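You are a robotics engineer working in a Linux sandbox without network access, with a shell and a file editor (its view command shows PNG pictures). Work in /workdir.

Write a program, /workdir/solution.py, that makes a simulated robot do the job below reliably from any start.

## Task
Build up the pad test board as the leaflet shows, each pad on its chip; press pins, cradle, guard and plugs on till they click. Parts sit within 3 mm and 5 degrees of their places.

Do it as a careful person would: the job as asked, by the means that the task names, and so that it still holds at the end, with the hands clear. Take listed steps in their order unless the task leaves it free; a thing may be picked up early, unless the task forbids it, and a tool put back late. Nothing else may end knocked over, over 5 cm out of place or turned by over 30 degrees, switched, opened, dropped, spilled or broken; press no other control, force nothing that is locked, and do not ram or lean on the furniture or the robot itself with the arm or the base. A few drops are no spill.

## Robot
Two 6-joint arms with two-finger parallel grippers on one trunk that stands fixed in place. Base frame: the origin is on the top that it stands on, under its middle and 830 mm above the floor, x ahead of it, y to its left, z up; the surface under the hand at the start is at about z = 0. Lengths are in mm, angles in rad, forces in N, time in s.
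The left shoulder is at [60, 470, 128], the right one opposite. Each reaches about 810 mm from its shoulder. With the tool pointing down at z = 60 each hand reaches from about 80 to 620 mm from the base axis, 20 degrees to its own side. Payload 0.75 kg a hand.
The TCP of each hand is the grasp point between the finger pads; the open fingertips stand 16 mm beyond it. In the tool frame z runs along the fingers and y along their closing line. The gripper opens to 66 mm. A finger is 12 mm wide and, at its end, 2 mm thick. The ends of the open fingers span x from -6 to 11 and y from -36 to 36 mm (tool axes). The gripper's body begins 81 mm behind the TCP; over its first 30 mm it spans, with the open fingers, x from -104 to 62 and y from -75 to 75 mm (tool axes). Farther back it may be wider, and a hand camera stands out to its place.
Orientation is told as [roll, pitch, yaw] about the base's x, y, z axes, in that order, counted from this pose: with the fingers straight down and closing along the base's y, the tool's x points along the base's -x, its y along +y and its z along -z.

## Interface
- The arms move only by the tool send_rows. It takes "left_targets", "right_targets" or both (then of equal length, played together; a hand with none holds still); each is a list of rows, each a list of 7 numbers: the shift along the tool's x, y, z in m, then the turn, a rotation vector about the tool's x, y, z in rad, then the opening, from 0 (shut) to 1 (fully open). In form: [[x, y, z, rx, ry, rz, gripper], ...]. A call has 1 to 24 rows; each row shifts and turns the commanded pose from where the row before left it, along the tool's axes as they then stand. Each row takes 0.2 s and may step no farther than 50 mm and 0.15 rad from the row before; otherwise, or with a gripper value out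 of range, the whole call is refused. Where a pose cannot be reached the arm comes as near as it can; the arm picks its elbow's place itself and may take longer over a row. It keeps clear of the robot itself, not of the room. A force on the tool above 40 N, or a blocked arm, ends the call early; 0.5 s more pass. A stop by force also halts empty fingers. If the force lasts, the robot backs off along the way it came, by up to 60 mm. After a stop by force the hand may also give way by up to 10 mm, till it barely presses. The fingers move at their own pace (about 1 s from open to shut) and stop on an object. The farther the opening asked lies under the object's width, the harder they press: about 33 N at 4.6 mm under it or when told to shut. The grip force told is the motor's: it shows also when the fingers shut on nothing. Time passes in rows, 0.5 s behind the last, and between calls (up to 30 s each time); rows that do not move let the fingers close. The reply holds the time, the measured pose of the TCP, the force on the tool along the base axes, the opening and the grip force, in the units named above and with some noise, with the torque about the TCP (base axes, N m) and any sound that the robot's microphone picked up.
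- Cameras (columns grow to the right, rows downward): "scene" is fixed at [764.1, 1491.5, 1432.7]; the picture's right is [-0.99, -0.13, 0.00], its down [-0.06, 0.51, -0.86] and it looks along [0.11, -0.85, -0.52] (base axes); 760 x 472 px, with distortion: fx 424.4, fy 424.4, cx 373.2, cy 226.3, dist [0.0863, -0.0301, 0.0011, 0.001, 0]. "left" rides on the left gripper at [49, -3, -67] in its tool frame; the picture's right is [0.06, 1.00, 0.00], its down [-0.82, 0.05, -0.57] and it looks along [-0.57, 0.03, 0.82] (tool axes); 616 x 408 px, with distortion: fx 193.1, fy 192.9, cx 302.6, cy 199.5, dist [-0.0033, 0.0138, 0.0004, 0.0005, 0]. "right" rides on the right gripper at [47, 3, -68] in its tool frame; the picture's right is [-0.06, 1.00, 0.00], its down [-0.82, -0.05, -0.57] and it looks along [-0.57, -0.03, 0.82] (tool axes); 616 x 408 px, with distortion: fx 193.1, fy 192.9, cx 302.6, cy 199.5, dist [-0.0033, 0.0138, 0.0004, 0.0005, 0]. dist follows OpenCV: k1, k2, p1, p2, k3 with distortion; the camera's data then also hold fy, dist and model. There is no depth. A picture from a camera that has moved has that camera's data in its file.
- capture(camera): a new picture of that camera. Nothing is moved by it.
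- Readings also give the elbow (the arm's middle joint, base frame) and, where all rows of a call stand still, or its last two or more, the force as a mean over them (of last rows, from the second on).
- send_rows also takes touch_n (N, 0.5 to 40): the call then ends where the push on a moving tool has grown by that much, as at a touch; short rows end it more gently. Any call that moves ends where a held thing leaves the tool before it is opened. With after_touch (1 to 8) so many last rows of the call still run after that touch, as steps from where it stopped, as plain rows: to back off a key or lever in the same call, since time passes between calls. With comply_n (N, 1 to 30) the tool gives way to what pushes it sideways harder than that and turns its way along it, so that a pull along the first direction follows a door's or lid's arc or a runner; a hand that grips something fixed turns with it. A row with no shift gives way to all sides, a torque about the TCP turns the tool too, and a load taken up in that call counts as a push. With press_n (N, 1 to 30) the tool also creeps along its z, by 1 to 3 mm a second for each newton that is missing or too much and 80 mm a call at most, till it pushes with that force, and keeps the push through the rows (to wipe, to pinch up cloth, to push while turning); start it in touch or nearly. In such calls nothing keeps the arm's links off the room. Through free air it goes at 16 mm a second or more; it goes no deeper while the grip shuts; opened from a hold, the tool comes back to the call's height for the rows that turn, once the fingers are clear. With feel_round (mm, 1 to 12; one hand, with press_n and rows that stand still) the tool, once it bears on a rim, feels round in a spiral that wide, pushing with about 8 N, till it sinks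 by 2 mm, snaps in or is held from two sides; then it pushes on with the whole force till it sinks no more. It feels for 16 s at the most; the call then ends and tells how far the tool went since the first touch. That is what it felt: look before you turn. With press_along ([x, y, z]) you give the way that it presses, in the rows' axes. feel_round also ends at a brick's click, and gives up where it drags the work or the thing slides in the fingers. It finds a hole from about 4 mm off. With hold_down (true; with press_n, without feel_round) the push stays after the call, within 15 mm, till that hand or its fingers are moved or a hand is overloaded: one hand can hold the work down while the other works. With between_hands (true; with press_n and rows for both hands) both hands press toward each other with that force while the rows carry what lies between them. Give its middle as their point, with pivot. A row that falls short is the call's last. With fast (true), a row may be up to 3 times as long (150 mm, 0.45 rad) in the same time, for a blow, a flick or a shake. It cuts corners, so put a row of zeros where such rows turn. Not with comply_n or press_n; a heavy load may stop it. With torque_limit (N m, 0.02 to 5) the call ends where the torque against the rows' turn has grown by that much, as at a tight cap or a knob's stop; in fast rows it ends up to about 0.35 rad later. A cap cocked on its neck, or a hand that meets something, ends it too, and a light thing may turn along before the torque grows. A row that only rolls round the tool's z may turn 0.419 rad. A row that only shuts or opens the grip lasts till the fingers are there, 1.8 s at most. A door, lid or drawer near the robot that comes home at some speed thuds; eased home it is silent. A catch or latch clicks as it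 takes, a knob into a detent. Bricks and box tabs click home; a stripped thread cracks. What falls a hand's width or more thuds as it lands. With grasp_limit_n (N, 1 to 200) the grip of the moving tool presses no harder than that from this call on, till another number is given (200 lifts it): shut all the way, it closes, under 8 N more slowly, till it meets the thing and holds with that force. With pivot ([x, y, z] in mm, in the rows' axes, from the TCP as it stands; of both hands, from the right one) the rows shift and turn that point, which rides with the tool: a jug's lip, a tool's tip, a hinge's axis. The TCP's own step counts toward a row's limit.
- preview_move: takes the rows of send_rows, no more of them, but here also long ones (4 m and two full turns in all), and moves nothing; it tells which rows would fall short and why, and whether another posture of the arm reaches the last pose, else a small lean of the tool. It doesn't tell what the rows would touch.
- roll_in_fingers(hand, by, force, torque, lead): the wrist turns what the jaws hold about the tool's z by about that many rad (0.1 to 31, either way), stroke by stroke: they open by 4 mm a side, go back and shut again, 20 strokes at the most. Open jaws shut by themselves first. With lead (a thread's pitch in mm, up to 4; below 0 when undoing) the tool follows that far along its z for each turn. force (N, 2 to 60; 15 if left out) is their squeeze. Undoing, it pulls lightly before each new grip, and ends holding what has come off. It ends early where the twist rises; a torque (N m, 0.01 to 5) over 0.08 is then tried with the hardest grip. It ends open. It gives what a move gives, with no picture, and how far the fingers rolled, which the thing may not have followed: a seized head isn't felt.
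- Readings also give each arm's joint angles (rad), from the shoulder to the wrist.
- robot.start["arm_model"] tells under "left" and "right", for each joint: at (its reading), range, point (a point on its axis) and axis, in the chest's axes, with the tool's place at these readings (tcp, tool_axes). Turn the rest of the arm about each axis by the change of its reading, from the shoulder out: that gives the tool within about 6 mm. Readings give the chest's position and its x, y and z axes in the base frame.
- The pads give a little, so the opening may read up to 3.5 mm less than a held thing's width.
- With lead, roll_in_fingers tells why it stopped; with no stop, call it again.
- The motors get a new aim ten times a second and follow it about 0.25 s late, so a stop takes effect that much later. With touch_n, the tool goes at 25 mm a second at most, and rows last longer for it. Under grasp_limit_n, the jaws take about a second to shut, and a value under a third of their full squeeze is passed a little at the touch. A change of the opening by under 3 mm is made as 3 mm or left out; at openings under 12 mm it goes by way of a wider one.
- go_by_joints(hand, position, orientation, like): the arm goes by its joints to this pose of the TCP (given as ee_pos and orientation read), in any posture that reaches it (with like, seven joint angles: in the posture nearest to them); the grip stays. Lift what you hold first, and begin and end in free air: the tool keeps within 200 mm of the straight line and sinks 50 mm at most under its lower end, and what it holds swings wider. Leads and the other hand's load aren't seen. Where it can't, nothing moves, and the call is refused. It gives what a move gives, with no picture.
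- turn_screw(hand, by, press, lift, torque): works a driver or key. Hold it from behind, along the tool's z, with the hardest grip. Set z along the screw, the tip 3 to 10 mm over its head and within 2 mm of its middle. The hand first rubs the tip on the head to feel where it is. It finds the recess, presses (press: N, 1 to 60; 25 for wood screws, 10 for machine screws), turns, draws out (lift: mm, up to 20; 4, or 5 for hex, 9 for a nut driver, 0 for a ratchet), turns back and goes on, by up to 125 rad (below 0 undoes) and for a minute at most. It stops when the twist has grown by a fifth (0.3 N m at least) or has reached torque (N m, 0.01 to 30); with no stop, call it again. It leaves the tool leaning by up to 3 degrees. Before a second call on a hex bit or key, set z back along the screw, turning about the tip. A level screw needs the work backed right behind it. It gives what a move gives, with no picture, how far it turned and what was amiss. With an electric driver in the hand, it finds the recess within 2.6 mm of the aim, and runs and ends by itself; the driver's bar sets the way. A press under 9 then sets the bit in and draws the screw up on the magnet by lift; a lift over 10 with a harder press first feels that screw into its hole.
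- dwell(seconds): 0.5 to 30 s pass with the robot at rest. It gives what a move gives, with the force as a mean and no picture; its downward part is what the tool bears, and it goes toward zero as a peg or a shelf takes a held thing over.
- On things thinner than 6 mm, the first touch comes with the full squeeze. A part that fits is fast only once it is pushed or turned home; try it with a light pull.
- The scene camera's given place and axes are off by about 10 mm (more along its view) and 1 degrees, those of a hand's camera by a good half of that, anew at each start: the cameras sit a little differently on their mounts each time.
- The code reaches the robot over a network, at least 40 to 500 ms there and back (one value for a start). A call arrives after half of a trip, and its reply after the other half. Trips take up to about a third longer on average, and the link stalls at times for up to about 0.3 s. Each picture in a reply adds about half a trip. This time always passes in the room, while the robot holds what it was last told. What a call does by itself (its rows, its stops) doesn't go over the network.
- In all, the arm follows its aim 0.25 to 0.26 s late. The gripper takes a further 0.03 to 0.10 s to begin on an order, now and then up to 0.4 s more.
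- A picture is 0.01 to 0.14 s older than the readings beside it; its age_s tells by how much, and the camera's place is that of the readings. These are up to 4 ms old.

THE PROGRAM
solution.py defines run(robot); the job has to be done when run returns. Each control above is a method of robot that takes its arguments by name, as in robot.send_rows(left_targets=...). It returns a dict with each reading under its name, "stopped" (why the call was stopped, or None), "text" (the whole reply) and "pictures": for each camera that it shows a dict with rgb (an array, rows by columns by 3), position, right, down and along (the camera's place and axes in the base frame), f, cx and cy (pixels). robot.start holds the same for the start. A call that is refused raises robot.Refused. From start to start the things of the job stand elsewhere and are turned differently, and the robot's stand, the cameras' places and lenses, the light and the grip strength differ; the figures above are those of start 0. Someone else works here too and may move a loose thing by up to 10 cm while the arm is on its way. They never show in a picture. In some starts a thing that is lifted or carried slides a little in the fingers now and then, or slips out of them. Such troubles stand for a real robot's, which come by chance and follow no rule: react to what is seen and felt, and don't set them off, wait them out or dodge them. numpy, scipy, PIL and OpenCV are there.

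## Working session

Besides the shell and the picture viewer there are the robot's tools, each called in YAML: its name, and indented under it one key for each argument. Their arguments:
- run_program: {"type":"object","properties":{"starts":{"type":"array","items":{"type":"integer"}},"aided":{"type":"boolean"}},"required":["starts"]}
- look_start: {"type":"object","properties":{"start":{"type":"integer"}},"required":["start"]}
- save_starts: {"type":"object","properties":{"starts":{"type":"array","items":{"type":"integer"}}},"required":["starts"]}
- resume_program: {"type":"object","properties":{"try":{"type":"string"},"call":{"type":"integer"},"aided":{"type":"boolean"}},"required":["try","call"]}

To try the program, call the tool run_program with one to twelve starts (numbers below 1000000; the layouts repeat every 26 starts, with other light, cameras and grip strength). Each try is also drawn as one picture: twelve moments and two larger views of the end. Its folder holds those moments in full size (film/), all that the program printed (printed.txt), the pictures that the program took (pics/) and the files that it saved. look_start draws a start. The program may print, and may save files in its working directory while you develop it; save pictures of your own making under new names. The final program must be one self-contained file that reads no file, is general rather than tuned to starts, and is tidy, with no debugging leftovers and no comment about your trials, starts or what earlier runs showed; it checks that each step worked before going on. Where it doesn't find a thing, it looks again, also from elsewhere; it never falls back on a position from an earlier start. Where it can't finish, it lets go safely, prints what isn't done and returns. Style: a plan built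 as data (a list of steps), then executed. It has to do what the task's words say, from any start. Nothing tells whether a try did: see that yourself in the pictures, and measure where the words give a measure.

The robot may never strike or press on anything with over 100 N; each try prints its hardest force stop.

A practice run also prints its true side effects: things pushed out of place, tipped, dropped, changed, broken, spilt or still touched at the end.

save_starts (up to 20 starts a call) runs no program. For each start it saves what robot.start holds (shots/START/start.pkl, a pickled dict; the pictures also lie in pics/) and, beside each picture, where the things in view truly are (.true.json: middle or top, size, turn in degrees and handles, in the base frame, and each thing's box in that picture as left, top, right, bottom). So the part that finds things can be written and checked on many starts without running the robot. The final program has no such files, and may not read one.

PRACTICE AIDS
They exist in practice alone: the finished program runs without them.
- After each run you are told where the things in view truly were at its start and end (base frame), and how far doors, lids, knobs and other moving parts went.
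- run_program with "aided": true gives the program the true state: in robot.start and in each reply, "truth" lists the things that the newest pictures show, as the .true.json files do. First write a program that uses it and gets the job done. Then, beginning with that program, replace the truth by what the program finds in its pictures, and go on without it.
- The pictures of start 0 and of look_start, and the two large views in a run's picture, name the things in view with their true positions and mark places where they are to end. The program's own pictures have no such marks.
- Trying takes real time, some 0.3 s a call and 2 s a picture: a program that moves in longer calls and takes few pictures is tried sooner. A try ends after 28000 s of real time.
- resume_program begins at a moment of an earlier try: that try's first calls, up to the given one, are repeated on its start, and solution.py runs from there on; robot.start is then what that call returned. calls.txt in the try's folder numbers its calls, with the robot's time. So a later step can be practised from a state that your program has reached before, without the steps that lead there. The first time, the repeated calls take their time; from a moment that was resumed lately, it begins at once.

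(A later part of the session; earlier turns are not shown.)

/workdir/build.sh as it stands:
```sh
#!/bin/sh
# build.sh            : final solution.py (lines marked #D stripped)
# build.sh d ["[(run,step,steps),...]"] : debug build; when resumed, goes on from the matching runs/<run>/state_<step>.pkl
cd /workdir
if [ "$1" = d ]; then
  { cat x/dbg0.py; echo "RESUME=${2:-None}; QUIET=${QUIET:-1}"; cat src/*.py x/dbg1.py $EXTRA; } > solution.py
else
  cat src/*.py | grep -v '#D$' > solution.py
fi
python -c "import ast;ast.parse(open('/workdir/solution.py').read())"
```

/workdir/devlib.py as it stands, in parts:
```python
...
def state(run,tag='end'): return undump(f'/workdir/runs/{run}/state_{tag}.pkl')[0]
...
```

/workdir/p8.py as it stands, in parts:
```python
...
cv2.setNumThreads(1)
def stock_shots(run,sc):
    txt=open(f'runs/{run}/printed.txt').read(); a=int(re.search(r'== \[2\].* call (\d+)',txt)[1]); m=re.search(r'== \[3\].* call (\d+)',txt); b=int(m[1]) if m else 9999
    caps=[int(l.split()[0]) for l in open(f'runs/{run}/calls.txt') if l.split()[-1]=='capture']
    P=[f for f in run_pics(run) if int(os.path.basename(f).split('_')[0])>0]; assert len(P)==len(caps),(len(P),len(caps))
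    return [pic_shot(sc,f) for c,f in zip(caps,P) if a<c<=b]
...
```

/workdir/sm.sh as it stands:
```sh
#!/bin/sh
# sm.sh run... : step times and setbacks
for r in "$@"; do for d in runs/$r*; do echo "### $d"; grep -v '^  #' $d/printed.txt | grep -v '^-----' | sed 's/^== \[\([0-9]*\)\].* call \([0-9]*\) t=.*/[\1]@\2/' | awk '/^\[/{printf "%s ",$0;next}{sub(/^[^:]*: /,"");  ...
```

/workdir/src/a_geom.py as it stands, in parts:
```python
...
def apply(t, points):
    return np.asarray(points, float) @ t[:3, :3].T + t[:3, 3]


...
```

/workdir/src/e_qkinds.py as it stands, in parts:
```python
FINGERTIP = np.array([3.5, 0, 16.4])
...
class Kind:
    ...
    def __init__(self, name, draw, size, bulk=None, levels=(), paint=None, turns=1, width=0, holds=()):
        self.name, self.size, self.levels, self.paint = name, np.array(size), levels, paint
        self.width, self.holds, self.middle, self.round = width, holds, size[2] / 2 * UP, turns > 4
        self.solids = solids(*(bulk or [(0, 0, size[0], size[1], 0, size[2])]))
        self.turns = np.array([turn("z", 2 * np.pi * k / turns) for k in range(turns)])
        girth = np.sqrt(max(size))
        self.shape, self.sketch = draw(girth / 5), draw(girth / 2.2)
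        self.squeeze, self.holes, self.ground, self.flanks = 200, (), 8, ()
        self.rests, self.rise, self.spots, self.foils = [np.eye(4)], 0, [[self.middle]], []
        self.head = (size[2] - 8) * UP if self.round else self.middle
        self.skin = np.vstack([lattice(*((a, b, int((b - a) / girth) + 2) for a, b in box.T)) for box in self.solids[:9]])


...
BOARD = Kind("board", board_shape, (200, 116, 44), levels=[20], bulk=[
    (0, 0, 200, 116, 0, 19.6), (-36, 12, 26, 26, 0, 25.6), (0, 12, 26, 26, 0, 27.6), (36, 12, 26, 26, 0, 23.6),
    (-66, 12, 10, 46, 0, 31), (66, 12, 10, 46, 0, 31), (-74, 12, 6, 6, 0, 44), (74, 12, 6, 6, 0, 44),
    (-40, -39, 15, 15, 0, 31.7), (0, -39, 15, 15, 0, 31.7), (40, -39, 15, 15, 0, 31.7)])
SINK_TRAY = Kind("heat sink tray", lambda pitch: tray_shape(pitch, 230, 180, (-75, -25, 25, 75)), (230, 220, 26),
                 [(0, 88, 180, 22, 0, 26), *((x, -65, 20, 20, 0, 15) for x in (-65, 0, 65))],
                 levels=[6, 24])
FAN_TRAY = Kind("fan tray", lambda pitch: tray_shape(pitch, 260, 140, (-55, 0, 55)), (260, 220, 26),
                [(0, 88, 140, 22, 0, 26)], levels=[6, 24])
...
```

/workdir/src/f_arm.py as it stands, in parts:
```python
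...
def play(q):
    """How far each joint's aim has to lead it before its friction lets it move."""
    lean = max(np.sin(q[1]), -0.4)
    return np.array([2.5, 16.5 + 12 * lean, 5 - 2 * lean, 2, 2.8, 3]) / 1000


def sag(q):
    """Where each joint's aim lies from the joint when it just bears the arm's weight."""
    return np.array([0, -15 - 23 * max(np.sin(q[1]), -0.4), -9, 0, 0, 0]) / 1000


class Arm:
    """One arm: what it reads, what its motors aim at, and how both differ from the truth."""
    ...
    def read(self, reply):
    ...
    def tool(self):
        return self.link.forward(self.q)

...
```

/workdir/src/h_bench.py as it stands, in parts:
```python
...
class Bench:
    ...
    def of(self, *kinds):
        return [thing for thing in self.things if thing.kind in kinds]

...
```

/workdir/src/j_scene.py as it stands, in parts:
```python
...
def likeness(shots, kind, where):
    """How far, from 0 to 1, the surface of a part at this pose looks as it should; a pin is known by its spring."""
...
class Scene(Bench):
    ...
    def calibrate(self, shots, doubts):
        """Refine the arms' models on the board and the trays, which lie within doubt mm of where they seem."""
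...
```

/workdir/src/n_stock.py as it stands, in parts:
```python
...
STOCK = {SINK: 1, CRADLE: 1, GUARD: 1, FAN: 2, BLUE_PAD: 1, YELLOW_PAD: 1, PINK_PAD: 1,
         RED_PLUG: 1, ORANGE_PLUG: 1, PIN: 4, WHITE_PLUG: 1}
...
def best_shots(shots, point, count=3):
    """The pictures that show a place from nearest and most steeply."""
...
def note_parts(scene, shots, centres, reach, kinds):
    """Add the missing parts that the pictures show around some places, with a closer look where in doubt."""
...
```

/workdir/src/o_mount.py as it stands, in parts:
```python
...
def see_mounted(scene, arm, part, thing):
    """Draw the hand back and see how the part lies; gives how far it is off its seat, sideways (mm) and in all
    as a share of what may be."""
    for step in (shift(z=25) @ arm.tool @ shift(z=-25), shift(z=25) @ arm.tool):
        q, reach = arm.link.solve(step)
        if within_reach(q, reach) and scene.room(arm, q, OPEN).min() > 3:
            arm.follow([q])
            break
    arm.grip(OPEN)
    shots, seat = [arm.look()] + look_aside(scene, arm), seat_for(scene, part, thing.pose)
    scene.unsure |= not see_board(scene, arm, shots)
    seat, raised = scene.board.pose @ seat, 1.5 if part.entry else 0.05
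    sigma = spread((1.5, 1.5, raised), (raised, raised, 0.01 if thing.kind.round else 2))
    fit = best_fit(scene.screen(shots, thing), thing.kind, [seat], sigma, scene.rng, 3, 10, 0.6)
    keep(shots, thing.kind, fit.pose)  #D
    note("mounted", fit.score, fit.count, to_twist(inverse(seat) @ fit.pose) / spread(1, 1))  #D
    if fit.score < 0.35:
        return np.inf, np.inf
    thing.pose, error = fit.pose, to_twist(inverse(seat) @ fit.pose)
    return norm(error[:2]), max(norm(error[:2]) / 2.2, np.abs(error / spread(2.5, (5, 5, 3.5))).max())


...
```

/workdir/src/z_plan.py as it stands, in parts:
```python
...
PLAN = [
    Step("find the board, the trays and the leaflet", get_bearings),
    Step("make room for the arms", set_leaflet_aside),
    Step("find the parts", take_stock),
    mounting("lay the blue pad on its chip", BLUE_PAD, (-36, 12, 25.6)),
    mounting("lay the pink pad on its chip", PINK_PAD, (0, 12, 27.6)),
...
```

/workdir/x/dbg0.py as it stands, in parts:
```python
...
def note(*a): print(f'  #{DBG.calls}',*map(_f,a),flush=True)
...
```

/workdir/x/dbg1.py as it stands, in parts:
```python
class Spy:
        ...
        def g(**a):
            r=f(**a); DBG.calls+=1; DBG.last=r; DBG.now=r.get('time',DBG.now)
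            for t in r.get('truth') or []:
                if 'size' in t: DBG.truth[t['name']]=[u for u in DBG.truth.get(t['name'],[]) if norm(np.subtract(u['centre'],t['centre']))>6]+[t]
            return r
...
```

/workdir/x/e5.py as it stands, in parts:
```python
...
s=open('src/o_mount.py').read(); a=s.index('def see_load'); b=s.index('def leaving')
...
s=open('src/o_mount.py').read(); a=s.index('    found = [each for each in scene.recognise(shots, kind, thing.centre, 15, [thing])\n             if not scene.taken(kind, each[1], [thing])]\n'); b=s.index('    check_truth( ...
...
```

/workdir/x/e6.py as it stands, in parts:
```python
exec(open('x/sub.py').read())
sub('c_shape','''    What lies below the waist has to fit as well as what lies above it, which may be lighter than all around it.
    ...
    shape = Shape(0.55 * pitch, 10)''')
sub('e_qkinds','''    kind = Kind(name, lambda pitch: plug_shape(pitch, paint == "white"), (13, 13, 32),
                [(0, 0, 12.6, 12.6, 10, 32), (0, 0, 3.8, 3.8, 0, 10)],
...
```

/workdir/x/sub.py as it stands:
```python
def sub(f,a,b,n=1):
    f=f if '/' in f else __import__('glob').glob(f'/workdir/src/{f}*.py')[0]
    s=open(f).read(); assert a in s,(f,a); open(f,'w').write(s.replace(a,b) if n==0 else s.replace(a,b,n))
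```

```bash
cd /workdir && python - <<'EOF'
exec(open('x/sub.py').read())
sub('e_qkinds','''[np.eye(4)], 0, [[self.middle]], []''','''[np.eye(4)], 0, [self.middle[None]], []''')
EOF
cat > smoke.py <<'EOF'
# offline smoke test: python smoke.py <run>: stock from the run's comb shots, then one mount of some kinds with a fake robot
from devlib import *
import devlib,re,sys
_s=open('p8.py').read(); exec(_s[_s.index('def stock_shots'):_s.index('ZS=')])
run=sys.argv[1]; sc=state(run,'3'); S=stock_shots(run,sc); sc.calibrate(S,(3,))
sc.things=[t for t in sc.things if not t.kind.holds]
class Fake:
    def __init__(s,arm): s.a=arm
def send(self,aims,rest=1,**o):
    for a in aims:
        self.aim=a; e=a-sag(a)-self.q; self.q=self.q+np.sign(e)*np.maximum(np.abs(e)-play(a),0)
    self.opening=self.width if self.width>0 else devlib.W-.6; self.force=np.zeros(3); return True
def look(self):
    p=apply(self.tool@self.lens,(0,0,130)); s=copy.copy(best_shots(S,p*(1,1,0),1)[0]); return s
Arm.send=send; Arm.look=look
t=time.time(); note_parts(sc,S,[g.centre for g in sc.of(SINK_TRAY,FAN_TRAY,BOARD)],270,tuple(STOCK)); print('stock',time.time()-t,[t.kind.name for t in sc.things])
for k in map(int,sys.argv[2:]):
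    st=PLAN[k]; devlib.W=st.details[0].kind.width
    try: st.action(sc,*st.details); print('done',k)
    except Setback as e: print('setback',k,e); [setattr(a,'load',None) for a in sc.arms]
EOF
time python smoke.py 050_start20 3 7 16 2>&1 | cut -c1-170 | tail -70
```

```text
  #0 heat sink [0.75]
  #0 cradle [0.71]
  #0 guard [0.84]
  #0 fan [0.68 0.57 0.07 0]
  #0  closer 0.59
  #0 blue pad [0.88]
  #0 yellow pad [0.85]
  #0 pink pad [0.81]
  #0 red plug [0.54 0.21 0.2 0.19 0.18]
  #0  closer 0.85
  #0 orange plug [0.65 0.01]
  #0 pin [0.77 0.66 0.63 0.56 0.27 0.27 0.27 0.26]
  #0  closer 0.63
  #0  closer 0.14
  #0  closer 0.13
  #0  closer 0.00
  #0 white plug [0.39 0.38 0.37 0.35 0.33]
  #0  closer 0.22
  #0  closer 0.02
  #0  closer 0.13
  #0  closer 0.36
  #0  closer 0.00
stock 77.19390916824341 ['camera post', "robot's foot", "robot's foot", 'board', 'sign', 'leaflet', 'heat sink tray', 'fan tray', 'heat sink', 'cradle', 'guard', 'fan', '
  #0 move blue pad Move right 2.26 True
  #0 approach blue pad [0.06]
  #0 approach blue pad [0.02]
setback 3 the blue pad isn't where it was
  #0 move pin Move right 0.62 True
  #0 approach pin [0.64 0.25 0.18 0.08]
  #0 then Move 0.60 True
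  #0 at 0.16 [0.09 0.07 -0.13] 32.72 25 [0 0 0]
  #0 shut 12.40
  #0 held 0.08 0.26 188 [-8.32 -0.02 -0.32 -0.01 3.68 0] [-0.54 0.1 -19 -0.06 -5.28 0]
  #0 held 0.10 0.20 376 [-8.39 -0.04 -0.34 -0.09 5.88 0] [-8.07 0.06 -14 0.21 -2.62 -0]
Traceback (most recent call last):
  File "/workdir/smoke.py", line 19, in <module>
    try: st.action(sc,*st.details); print('done',k)
         ~~~~~~~~~^^^^^^^^^^^^^^^^
  File "SRC", line 2546, in mount
  File "SRC", line 2477, in put_in
  File "SRC", line 2429, in hover_over
  File "SRC", line 2393, in see_seat
  File "SRC", line 2384, in see_board
  File "SRC", line 936, in best_fit
  File "SRC", line 434, in seek
  File "SRC", line 421, in gather
  File "SRC", line 421, in <genexpr>
  File "SRC", line 402, in profiles
  File "SRC", line 392, in outline
  File "SRC", line 304, in outline
  File "SRC", line 293, in edges
ValueError: not enough values to unpack (expected 3, got 2)
real	1m25.056s
user	2m18.809s
sys	0m0.415s
```

```bash
cd /workdir && python - <<'EOF'
s=open('smoke.py').read()
s=s.replace("sc.things=[t for t in sc.things if not t.kind.holds]","sc.assembly=copy.copy(BOARD); KEEP=os.environ.get('KEEP')\nif not KEEP: sc.things=[t for t in sc.things if not t.kind.holds]")
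s=s.replace("p=apply(self.tool@self.lens,(0,0,130)); s=copy.copy(best_shots(S,p*(1,1,0),1)[0]); return s","s=copy.copy(best_shots(S,apply(self.tool,FINGERTIP)*(1,1,0),1)[0]); return s")
open('smoke.py','w').write(s)
EOF
time KEEP=1 python smoke.py 050_start20 3 7 16 2>&1 | cut -c1-170 | tail -50
```

```text
stock 0.0009527206420898438 ['camera post', "robot's foot", "robot's foot", 'board', 'sign', 'leaflet', 'heat sink tray', 'fan tray', 'heat sink', 'cradle', 'guard', 'fan
  #0 move blue pad Move left 1.85 True
  #0 approach blue pad [0.82]
  #0 then Move 1.27 True
  #0 at 0.33 [-0.04 -0.11 -0.33] 20.26 36 [0 0 0]
  #0 shut 23.40
  #0 held 0.29 0.31 134 [3.04 -1 1.55 -0.09 0.09 0.57] [3.56 -0.61 1.76 0.02 0.21 2.6]
  #0 held 0.17 0.21 268 [0.29 -0.51 -1.11 -0.25 0.11 0.75] [2.26 -0.34 -3.31 -0.74 2.35 -0.3]
  #0 board 0.80 1208 [-0.07 -0.14 0.46 0.17 -0.03 0]
  #0 over [-0.01 0.01 0.44]
  #0 over [0.04 0.04 0.16]
  #0 in [0 0] 0 [0.04 0.04 1.46]
  #0 board 0.80 1306 [-0.01 0.02 0 0.09 -0.05 0.02]
  #0 mounted 0.52 226 [-0.01 1.08 0.01 0 -0 0.37]
done 3
  #0 move pin Move right 0.60 True
  #0 approach pin [0.65 0.22 0.2 0.08]
  #0 then Move 0.59 True
  #0 at 0.16 [0.09 0.07 -0.13] 32.89 25 [0 0 0]
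  #0 shut 12.40
  #0 held 0.08 0.28 188 [-8.07 0 -0.57 -0 4.39 0] [-2.16 0.17 -19 -0.05 1.57 0]
  #0 held 0.09 0.19 376 [-8.03 -0.01 -0.37 -0.08 5.58 0] [-7.31 0.04 -15 0.04 -1.89 -0]
  #0 board 0.73 1511 [0.02 -0.01 0.04 0.01 0.06 -0.01]
  #0 over [-0.04 -0.11 0.58]
  #0 over [-0.04 -0.12 0.24]
  #0 in [0 0] -0.80 [-0.02 0.03 -0.8]
  #0 pushed -6.28 0 [0 0 0] [-0.05 -0.09 -6.28]
  #0 pushed -6.28 0 [0 0 0] [-0.05 -0.09 -6.28]
  #0 pushed -6.28 0 [0 0 0] [-0.05 -0.09 -6.28]
  #0 board 0.70 1450 [0.01 0.08 -0.2 0.05 -0.21 0.04]
  #0 mounted 0.57 150 [2.89 -1.48 0.92 -3.59 -2.23 -0]
  #0 pushed -5.96 0 [0 0 0] [-0.07 0.02 -5.96]
  #0 pushed -5.96 0 [0 0 0] [-0.07 0.02 -5.96]
  #0 pushed -5.96 0 [0 0 0] [-0.07 0.02 -5.96]
setback 7 the pin doesn't sit right
  #0 move white plug Move left inf True
setback 16 the white plug can't be grasped
real	0m11.380s
user	0m17.537s
sys	0m0.447s
```

```bash
cd /workdir && python - <<'EOF'
exec(open('x/sub.py').read())
sub('o_mount','''    if fit.score < 0.35:
        return np.inf, np.inf''','''    if fit.score * likeness(shots, thing.kind, fit.pose) < 0.3:
        return np.inf, np.inf''')
sub('o_mount','''    note("mounted", fit.score, fit.count,''','''    note("mounted", fit.score, likeness(shots, thing.kind, fit.pose), fit.count,''')
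EOF
KEEP=1 python smoke.py 050_start20 3 6 2>&1 | cut -c1-170 | grep "mounted\|setback\|done\|Error"; ./build.sh d
```

```text
  #0 mounted 0.52 0.38 226 [-0.01 1.08 0.01 0 -0 0.37]
setback 3 the blue pad doesn't sit right
  #0 mounted 0.24 1.00 1628 [-0.82 -3.36 1.79 -1.87 -5.46 -0.23]
setback 6 the heat sink doesn't sit right
```

run_program:
  starts: [2627,2630]

```text
start 2627: the program ran to its end; ended at 4201 s after 2283 calls; force stops 0; side effects: none; picture: runs/052_start2627/film.png
truly, at the start (base frame, mm): pad test board middle [474.0, -150.0, 22.0], turned -118.0 degrees; gap pad middle [717.0, -255.0, 19.0], turned 134.0 degrees; gap pad middle [672.0, -209.0, 18.0], turned 134.0 degrees; gap pad middle [763.0, -302.0, 20.0], turned 134.0 degrees; heat sink middle [662.0, -309.0, 23.0], turned 134.0 degrees; cooling fan middle [288.0, 86.0, 18.0], turned -114.0 degrees; cooling fan middle [366.0, -38.0, 18.0], turned 83.0 degrees; push pin middle [803.0, -321.0, 14.0], turned -33.0 degrees; push pin middle [619.0, -135.0, 6.0], turned -47.0 degrees; fan cradle middle [389.0, 55.0, 20.0], turned 143.0 degrees; fan guard middle [229.0, 156.0, 16.0], turned -136.0 degrees; sensor plug middle [320.0, -79.0, 14.0], turned -137.0 degrees; sensor plug middle [328.0, 155.0, 14.0], turned 78.0 degrees; sensor plug middle [432.0, 101.0, 9.0], turned 144.0 degrees; fan board middle [304.0, 50.0, 13.0], turned 143.0 degrees; test board leaflet middle [214.0, -274.0, 133.0], turned 144.0 degrees
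truly, at the end (base frame, mm): pad test board middle [474.0, -150.0, 22.0], turned -118.0 degrees; heat sink middle [485.0, -155.0, 47.0], turned -118.0 degrees; cooling fan middle [288.0, 86.0, 18.0], turned -114.0 degrees; cooling fan middle [366.0, -38.0, 18.0], turned 83.0 degrees; push pin middle [804.0, -318.0, 14.0], turned 39.0 degrees; push pin middle [439.0, -206.0, 43.0], turned -97.0 degrees; fan cradle middle [385.0, 55.0, 20.0], turned 144.0 degrees; fan guard middle [229.0, 156.0, 16.0], turned -136.0 degrees; sensor plug middle [320.0, -79.0, 14.0], turned -137.0 degrees; sensor plug middle [328.0, 155.0, 14.0], turned 78.0 degrees; sensor plug middle [432.0, 101.0, 9.0], turned 144.0 degrees; test board leaflet middle [211.0, -285.0, 133.0], turned 144.0 degrees
truly, parts that move: seventh island drawer slides from 0 (shut) to 360 (open) mm: 0 at the start, 0 to 0 on the way, 0 at the end; sixth island drawer slides from 0 (shut) to 360 (open) mm: 0 at the start, 0 to 0 on the way, 0 at the end
 [0.17 -2.93 0 0.01 0 -0.43]
  #2255 way 25 [-1.35 -0.92 2.27 0.06 1.23 1.5]
  #2259 gripped 2.60 [-0.9 3.7 -0.5]
  #2269 set 2.60 [-1.1 3.4 1.2] [-0.45 -6.53 -3.38]
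  #2281 leaflet 0.69 694 [-0.79 2.26 -0.01 -0.03 0.01 -0.43]
  #2283 ok 60s cpu 2s
== [19] take the hands away call 2283 t=4201
  #2283 ok 0s cpu 0s
not done: press the fourth pin in; press the cradle on; lay the first fan in; lay the second fan in; press the guard on; press the red plug in; press the white plug in; press the orange plug in
----------------------------------------------------------------------------------------------------------------------------------------------------------------------------------------------------------------------------------------------------------------------------------------------------------------------------------------------------------------------------------------------------------------------------------------------------------------------------------------------------------------------------------------------------------------------------------------------------------------------------------------------------------------------------------------------------------------------------------------------------------------------------------------------------------------------------------------------------------------------------------------------------------------------------------------------------------------------------------------------------------------------------------------------------------------------------------------------------------------------------------------------------------------------------------------------------------------------------------------------------------------------------------------------------------------------------------------------------------------------------------------------------------------------------------------------------------------------------------------------------------------------------------------------------------------------------------------------------------------------------------------------------------------------------------------------------------------------------------------------------------------------------------------------------------------------------------------------------------------------------------------------------------------------------------------------------------------------------------------------------------------------------------------------------------------------

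start 2630: the program ran to its end; ended at 2725 s after 1690 calls; force stops 0; side effects: none; picture: runs/052_start2630/film.png
truly, at the start (base frame, mm): pad test board middle [486.0, 101.0, 22.0], turned -62.0 degrees; gap pad middle [320.0, -132.0, 19.0], turned 44.0 degrees; gap pad middle [367.0, -87.0, 18.0], turned 44.0 degrees; gap pad middle [273.0, -177.0, 20.0], turned 44.0 degrees; heat sink middle [267.0, -77.0, 23.0], turned 44.0 degrees; cooling fan middle [582.0, 274.0, 18.0], turned 45.0 degrees; cooling fan middle [642.0, 334.0, 18.0], turned 45.0 degrees; push pin middle [354.0, -154.0, 14.0], turned -60.0 degrees; push pin middle [186.0, -229.0, 6.0], turned -167.0 degrees; push pin middle [217.0, 91.0, 6.0], turned -3.0 degrees; fan cradle middle [685.0, 206.0, 20.0], turned 83.0 degrees; fan guard middle [754.0, 348.0, 15.0], turned -176.0 degrees; sensor plug middle [647.0, 395.0, 14.0], turned -31.0 degrees; sensor plug middle [681.0, 427.0, 7.0], turned 136.0 degrees; sensor plug middle [507.0, 292.0, 14.0], turned -136.0 degrees; test board leaflet middle [242.0, 277.0, 133.0], turned 33.0 degrees
truly, at the end (base frame, mm): pad test board middle [486.0, 101.0, 22.0], turned -62.0 degrees; heat sink middle [496.0, 106.0, 47.0], turned 118.0 degrees; cooling fan middle [485.0, 126.0, 75.0], turned 28.0 degrees; cooling fan middle [506.0, 87.0, 75.0], turned 28.0 degrees; push pin middle [511.0, 39.0, 43.0], turned -30.0 degrees; push pin middle [450.0, 156.0, 43.0], turned 156.0 degrees; push pin middle [482.0, 173.0, 43.0], turned 109.0 degrees; fan cradle middle [496.0, 106.0, 61.0], turned 118.0 degrees; fan guard middle [496.0, 106.0, 80.0], turned 118.0 degrees; sensor plug middle [433.0, 118.0, 38.0], turned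 -125.0 degrees; sensor plug middle [681.0, 427.0, 7.0], turned 136.0 degrees; sensor plug middle [509.0, 291.0, 15.0], turned -136.0 degrees; test board leaflet middle [239.0, 284.0, 133.0], turned 34.0 degrees
truly, parts that move: seventh island drawer slides from 0 (shut) to 360 (open) mm: 0 at the start, 0 to 0 on the way, 0 at the end; sixth island drawer slides from 0 (shut) to 360 (open) mm: 0 at the start, 0 to 0 on the way, 0 at the end
92s
== [] lay down what is held call 1649 t=2635
  #1650 ok 1s cpu 0s
== [18] put the leaflet back call 1650 t=2636
  #1661 leaflet 0.50 515 [2.12 0.23 -0 -0.01 0 1.15]
  #1661 way 25 [-1.64 -0.82 2.24 0.22 1.25 1.08]
  #1666 gripped 2.50 [-3.5 -1.8 4.2]
  #1678 set 2.50 [0.5 2.2 -6.4] [-1.36 2.18 -1.46]
  #1689 leaflet 0.60 634 [-4.85 2.69 -0 -0.02 -0 0.36]
  #1690 ok 59s cpu 2s
== [19] take the hands away call 1690 t=2725
  #1690 ok 0s cpu 0s
not done: press the white plug in; press the orange plug in
----------------------------------------------------------------------------------------------------------------------------------------------------------------------------------------------------------------------------------------------------------------------------------------------------------------------------------------------------------------------------------------------------------------------------------------------------------------------------------------------------------------------------------------------------------------------------------------------------------------------------------------------------------------------------------------------------------------------------------------------------------------------------------------------------------------------------------------------------------------------------------------------------------------------------------------------------------------------------------------------------------------------------------------------------------------------------------------------------------------------------------------------------------------------------------------------------------------------------------------------------------------------------------------------------------------------------------------------------------------------------------------------------------------------------------------------------------------------------------------------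------------------------------------------------------------------------------------------------------------------------------------------------------------------------------------------------------------------------------------------------------------------------------------------------------------------------------------------------------------------------------------------------------------------------------------------------------------------------------------------------------------------------------------------------------------------------
```

```bash
cd /workdir; ./sm.sh 052; grep -h " ok \|FAILED" runs/052_start2630/printed.txt | tr '\n' ' '
```

```text
### runs/052_start2627
[0]@0 [1]@129 [2]@183 [3]@350 [4]@404 [5]@454 [6]@516 [7]@568 [8]@633 [9]@735 [10]@839 
     ! no pin is to be seen
     ! no pin is to be seen
     ! no pin is to be seen
     ! no pin is to be seen
     ! no pin is to be seen
     ! no pin is to be seen
     ! no pin is to be seen
     ! no pin is to be seen
     ! no pin is to be seen
     ! no pin is to be seen
[]@2243 [18]@2244 [19]@2283 
     ! press the fourth pin in; press the cradle on; lay the first fan in; lay the second fan in; press the guard on; press the red plug in; press the white 

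### runs/052_start2630
[0]@0 [1]@128 [2]@189 [3]@390 [4]@439 [5]@500 [6]@547 [7]@598 [8]@656 [9]@729 [10]@797 [11]@909 [12]@1007 [13]@1056 [14]@1109 [15]@1187 [16]@1307 
     ! the fingers catch on something beside the white plug
     ! the fingers catch on something beside the white plug
     ! the fingers catch on something beside the white plug
     ! the fingers catch on something beside the white plug
     ! the fingers catch on something beside the white plug
     ! the fingers catch on something beside the white plug
     ! the fingers catch on something beside the white plug
     ! the white plug can't be grasped
     ! the fingers catch on something beside the white plug
     ! the fingers catch on something beside the white plug
[]@1649 [18]@1650 [19]@1690 
     ! press the white plug in; press the orange plug in

  #128 ok 156s cpu 45s   #189 ok 76s cpu 4s   #390 ok 310s cpu 100s   #439 ok 42s cpu 2s   #500 ok 55s cpu 2s   #547 ok 40s cpu 2s   #598 ok 47s cpu 3s   #656 ok 55s cpu 6s   #729 ok 72s cpu 4s   #797 ok 59s cpu 3s   #909 ok 121s cpu 9s   #1007 ok 152s cpu 48s   #1056 ok 35s cpu 2s   #1109 ok 39s cpu 2s   #1187 ok 64s cpu 2s   #1307 ok 95s cpu 7s   #1649 FAILED 413s cpu 92s   #1650 ok 1s cpu 0s   #1690 ok 59s cpu 2s   #1690 ok 0s cpu 0s 
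```

```bash
cd /workdir && sed -n '/== \[16\]/,/== \[\]/p' runs/052_start2630/printed.txt | cut -c1-150 | head -70; sed -n '/== \[10\]/,/== \[\]/p' runs/052_start2627/printed.txt | cut -c1-150 | head -120
```

```text
== [16] press the white plug in call 1307 t=2046
  #1309 move white plug Move left 9.10 False
  #1317 approach white plug [0.65 0.07]
  #1317 then Move 9.95 False
  #1332 at 4.71 [2.76 0.88 -3.96] 23.22 26.99 [6.6 -0.2 2.9]
press the white plug in: the fingers catch on something beside the white plug
  #1336 move white plug Move left 9.92 False
  #1345 approach white plug [0.59 0.06 0]
  #1345 then Move 8.25 False
  #1362 at 4.54 [3.19 0.52 -3.42] 31.88 28.27 [21 1 5.4]
press the white plug in: the fingers catch on something beside the white plug
  #1366 move white plug Move left 8.28 False
  #1375 approach white plug [0.36 0.04 0]
  #1381 approach white plug [0.65 0]
  #1382 then Move 9.26 False
  #1391 at 4.10 [-1.64 -1.41 -3.51] 26.66 28.91 [27 2.4 3.3]
press the white plug in: the fingers catch on something beside the white plug
  #1395 move white plug Move left 9.88 False
  #1404 approach white plug [0.05 0 0 0]
  #1410 approach white plug [0.47 0.08 0.06]
  #1411 then Move 9.61 False
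  #1427 at 4.83 [-4.28 0.04 -3.05] 40.94 25.81 [24 3.3 4.3]
press the white plug in: the fingers catch on something beside the white plug
  #1431 move white plug Move left 9.24 False
  #1440 approach white plug [0.61 0]
  #1440 then Move 8.22 False
  #1457 at 4.52 [2.59 -0.12 -3.91] 21.53 29.10 [-2.6 0.2 3.7]
press the white plug in: the fingers catch on something beside the white plug
  #1461 move white plug Move left 7.77 False
  #1470 approach white plug [0.54 0.09 0.06 0]
  #1470 then Move 8.33 False
  #1487 at 4.42 [3.69 -0 -2.89] 43.70 26.05 [3.8 0.7 1.9]
press the white plug in: the fingers catch on something beside the white plug
  #1491 move white plug Move left 8.46 False
  #1500 approach white plug [0.59 0.07 0]
  #1500 then Move 8.46 False
  #1517 at 4.48 [2.98 0.21 -3.5] 34.87 27.19 [23 4.5 5]
press the white plug in: the fingers catch on something beside the white plug
  #1521 move white plug Move left 8.49 False
  #1530 approach white plug [0.07 0.05 0 0]
  #1536 approach white plug [0.53 0.15 0.06 0.05]
  #1537 move white plug Move left inf True
press the white plug in: the white plug can't be grasped
  #1554 white plug [0.56 0.42 0.4 0.34 0.32]
  #1560  closer 0.58
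  #1566  closer 0.13
  #1572  closer 0.26
  #1578  closer 0.21
  #1584  closer 0.16
  #1586 move white plug Move left 10.13 False
  #1594 approach white plug [0.61 0.06 0.02 0]
  #1594 then Move 9.97 False
  #1611 at 4.95 [3.93 0.89 -3.07] 42.56 27.59 [1.2 -1.6 3.7]
press the white plug in: the fingers catch on something beside the white plug
  #1615 move white plug Move left 9.47 False
  #1624 approach white plug [0.19 0.08 0 0]
  #1630 approach white plug [0.57 0.07 0.06 0.06]
  #1631 then Move 10.79 False
  #1648 at 5.19 [-3.27 -0.12 -4.24] 38.51 27.75 [16 5.2 5.8]
press the white plug in: the fingers catch on something beside the white plug
  #1649 FAILED 413s cpu 92s
== [] lay down what is held call 1649 t=2635
== [10] press the fourth pin in call 839 t=1423
  #943 pin [0.33 0.31 0.31 0.3 0.28]
  #952  closer 0.17
  #961  closer 0.35
  #967  closer 0.23
  #973  closer 0.23
  #979  closer 0.25
press the fourth pin in: no pin is to be seen
  #1085 pin [0.31 0.25 0.25 0.23 0.23]
  #1091  closer 0.16
  #1100  closer 0.19
  #1109  closer 0.23
  #1115  closer 0.22
  #1124  closer 0.15
press the fourth pin in: no pin is to be seen
  #1228 pin [0.31 0.29 0.27 0.27 0.26]
  #1235  closer 0.32
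  #1241  closer 0.26
  #1248  closer 0.15
  #1254  closer 0.26
  #1263  closer 0.21
press the fourth pin in: no pin is to be seen
  #1369 pin [0.52 0.3 0.3 0.28 0.27]
  #1375  closer 0.17
  #1381  closer 0.23
  #1387  closer 0.27
  #1393  closer 0.30
  #1399  closer 0.38
press the fourth pin in: no pin is to be seen
  #1506 pin [0.31 0.3 0.29 0.25 0.23]
  #1513  closer 0.20
  #1519  closer 0.27
  #1527  closer 0.19
  #1536  closer 0.23
  #1545  closer 0.22
press the fourth pin in: no pin is to be seen
  #1650 pin [0.39 0.37 0.37 0.3 0.3]
  #1657  closer 0.20
  #1663  closer 0.20
  #1669  closer 0.41
  #1675  closer 0.20
  #1681  closer 0.26
press the fourth pin in: no pin is to be seen
  #1786 pin [0.3 0.27 0.26 0.21 0.19]
  #1793  closer 0.34
  #1799  closer 0.17
  #1805  closer 0.31
  #1811  closer 0.20
  #1817  closer 0.22
press the fourth pin in: no pin is to be seen
  #1923 pin [0.29 0.28 0.25 0.25 0.24]
  #1930  closer 0.23
  #1936  closer 0.33
  #1943  closer 0.18
  #1949  closer 0.21
  #1955  closer 0.21
press the fourth pin in: no pin is to be seen
  #2064 pin [0.35 0.31 0.29 0.29 0.25]
  #2073  closer 0.21
  #2082  closer 0.29
  #2090  closer 0.15
  #2099  closer 0.21
  #2105  closer 0.24
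press the fourth pin in: no pin is to be seen
  #2212 pin [0.48 0.3 0.27 0.27 0.27]
  #2219  closer 0.27
  #2225  closer 0.25
  #2231  closer 0.31
  #2237  closer 0.23
  #2243  closer 0.30
press the fourth pin in: no pin is to be seen
  #2243 FAILED 1807s cpu 319s
== [] lay down what is held call 2243 t=4103
```

```bash
cd /workdir && ls && wc -l src/*.py
```

```text
build.sh
dev.py
devlib.py
ed.py
lay.py
lib0.py
old
p1.py
p10.py
p11.py
p2.py
p3.py
p4.py
p5.py
p6.py
p7.py
p8.py
p9.py
pics
runs
shots
show.py
sm.sh
smoke.py
solution.py
src
start0
t.py
t2.py
t22.py
t24.py
t3.py
t30.py
t31.py
t32.py
t33.py
t34.py
t35.py
t36.py
t37.py
t38.py
t39.py
t4.py
t40.py
t41.py
t42.py
t43.py
t44.py
t45.py
t46.py
t47.py
t48.py
t49.py
t50.py
t51.py
t52.py
t53.py
t54.py
t55.py
t56.py
trace.txt
v
vv.py
vw.py
x
    97 src/a_geom.py
    73 src/b_kin.py
   115 src/c_shape.py
   165 src/d_shot.py
   101 src/e_parts.py
   129 src/e_qkinds.py
   163 src/f_arm.py
    98 src/g_calib.py
   187 src/h_bench.py
   141 src/i_plan.py
    80 src/i_rods.py
   226 src/j_scene.py
   221 src/k_grasp.py
    62 src/l_moves.py
   159 src/m_survey.py
   117 src/n_stock.py
   396 src/o_mount.py
    76 src/z_plan.py
  2606 total
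```

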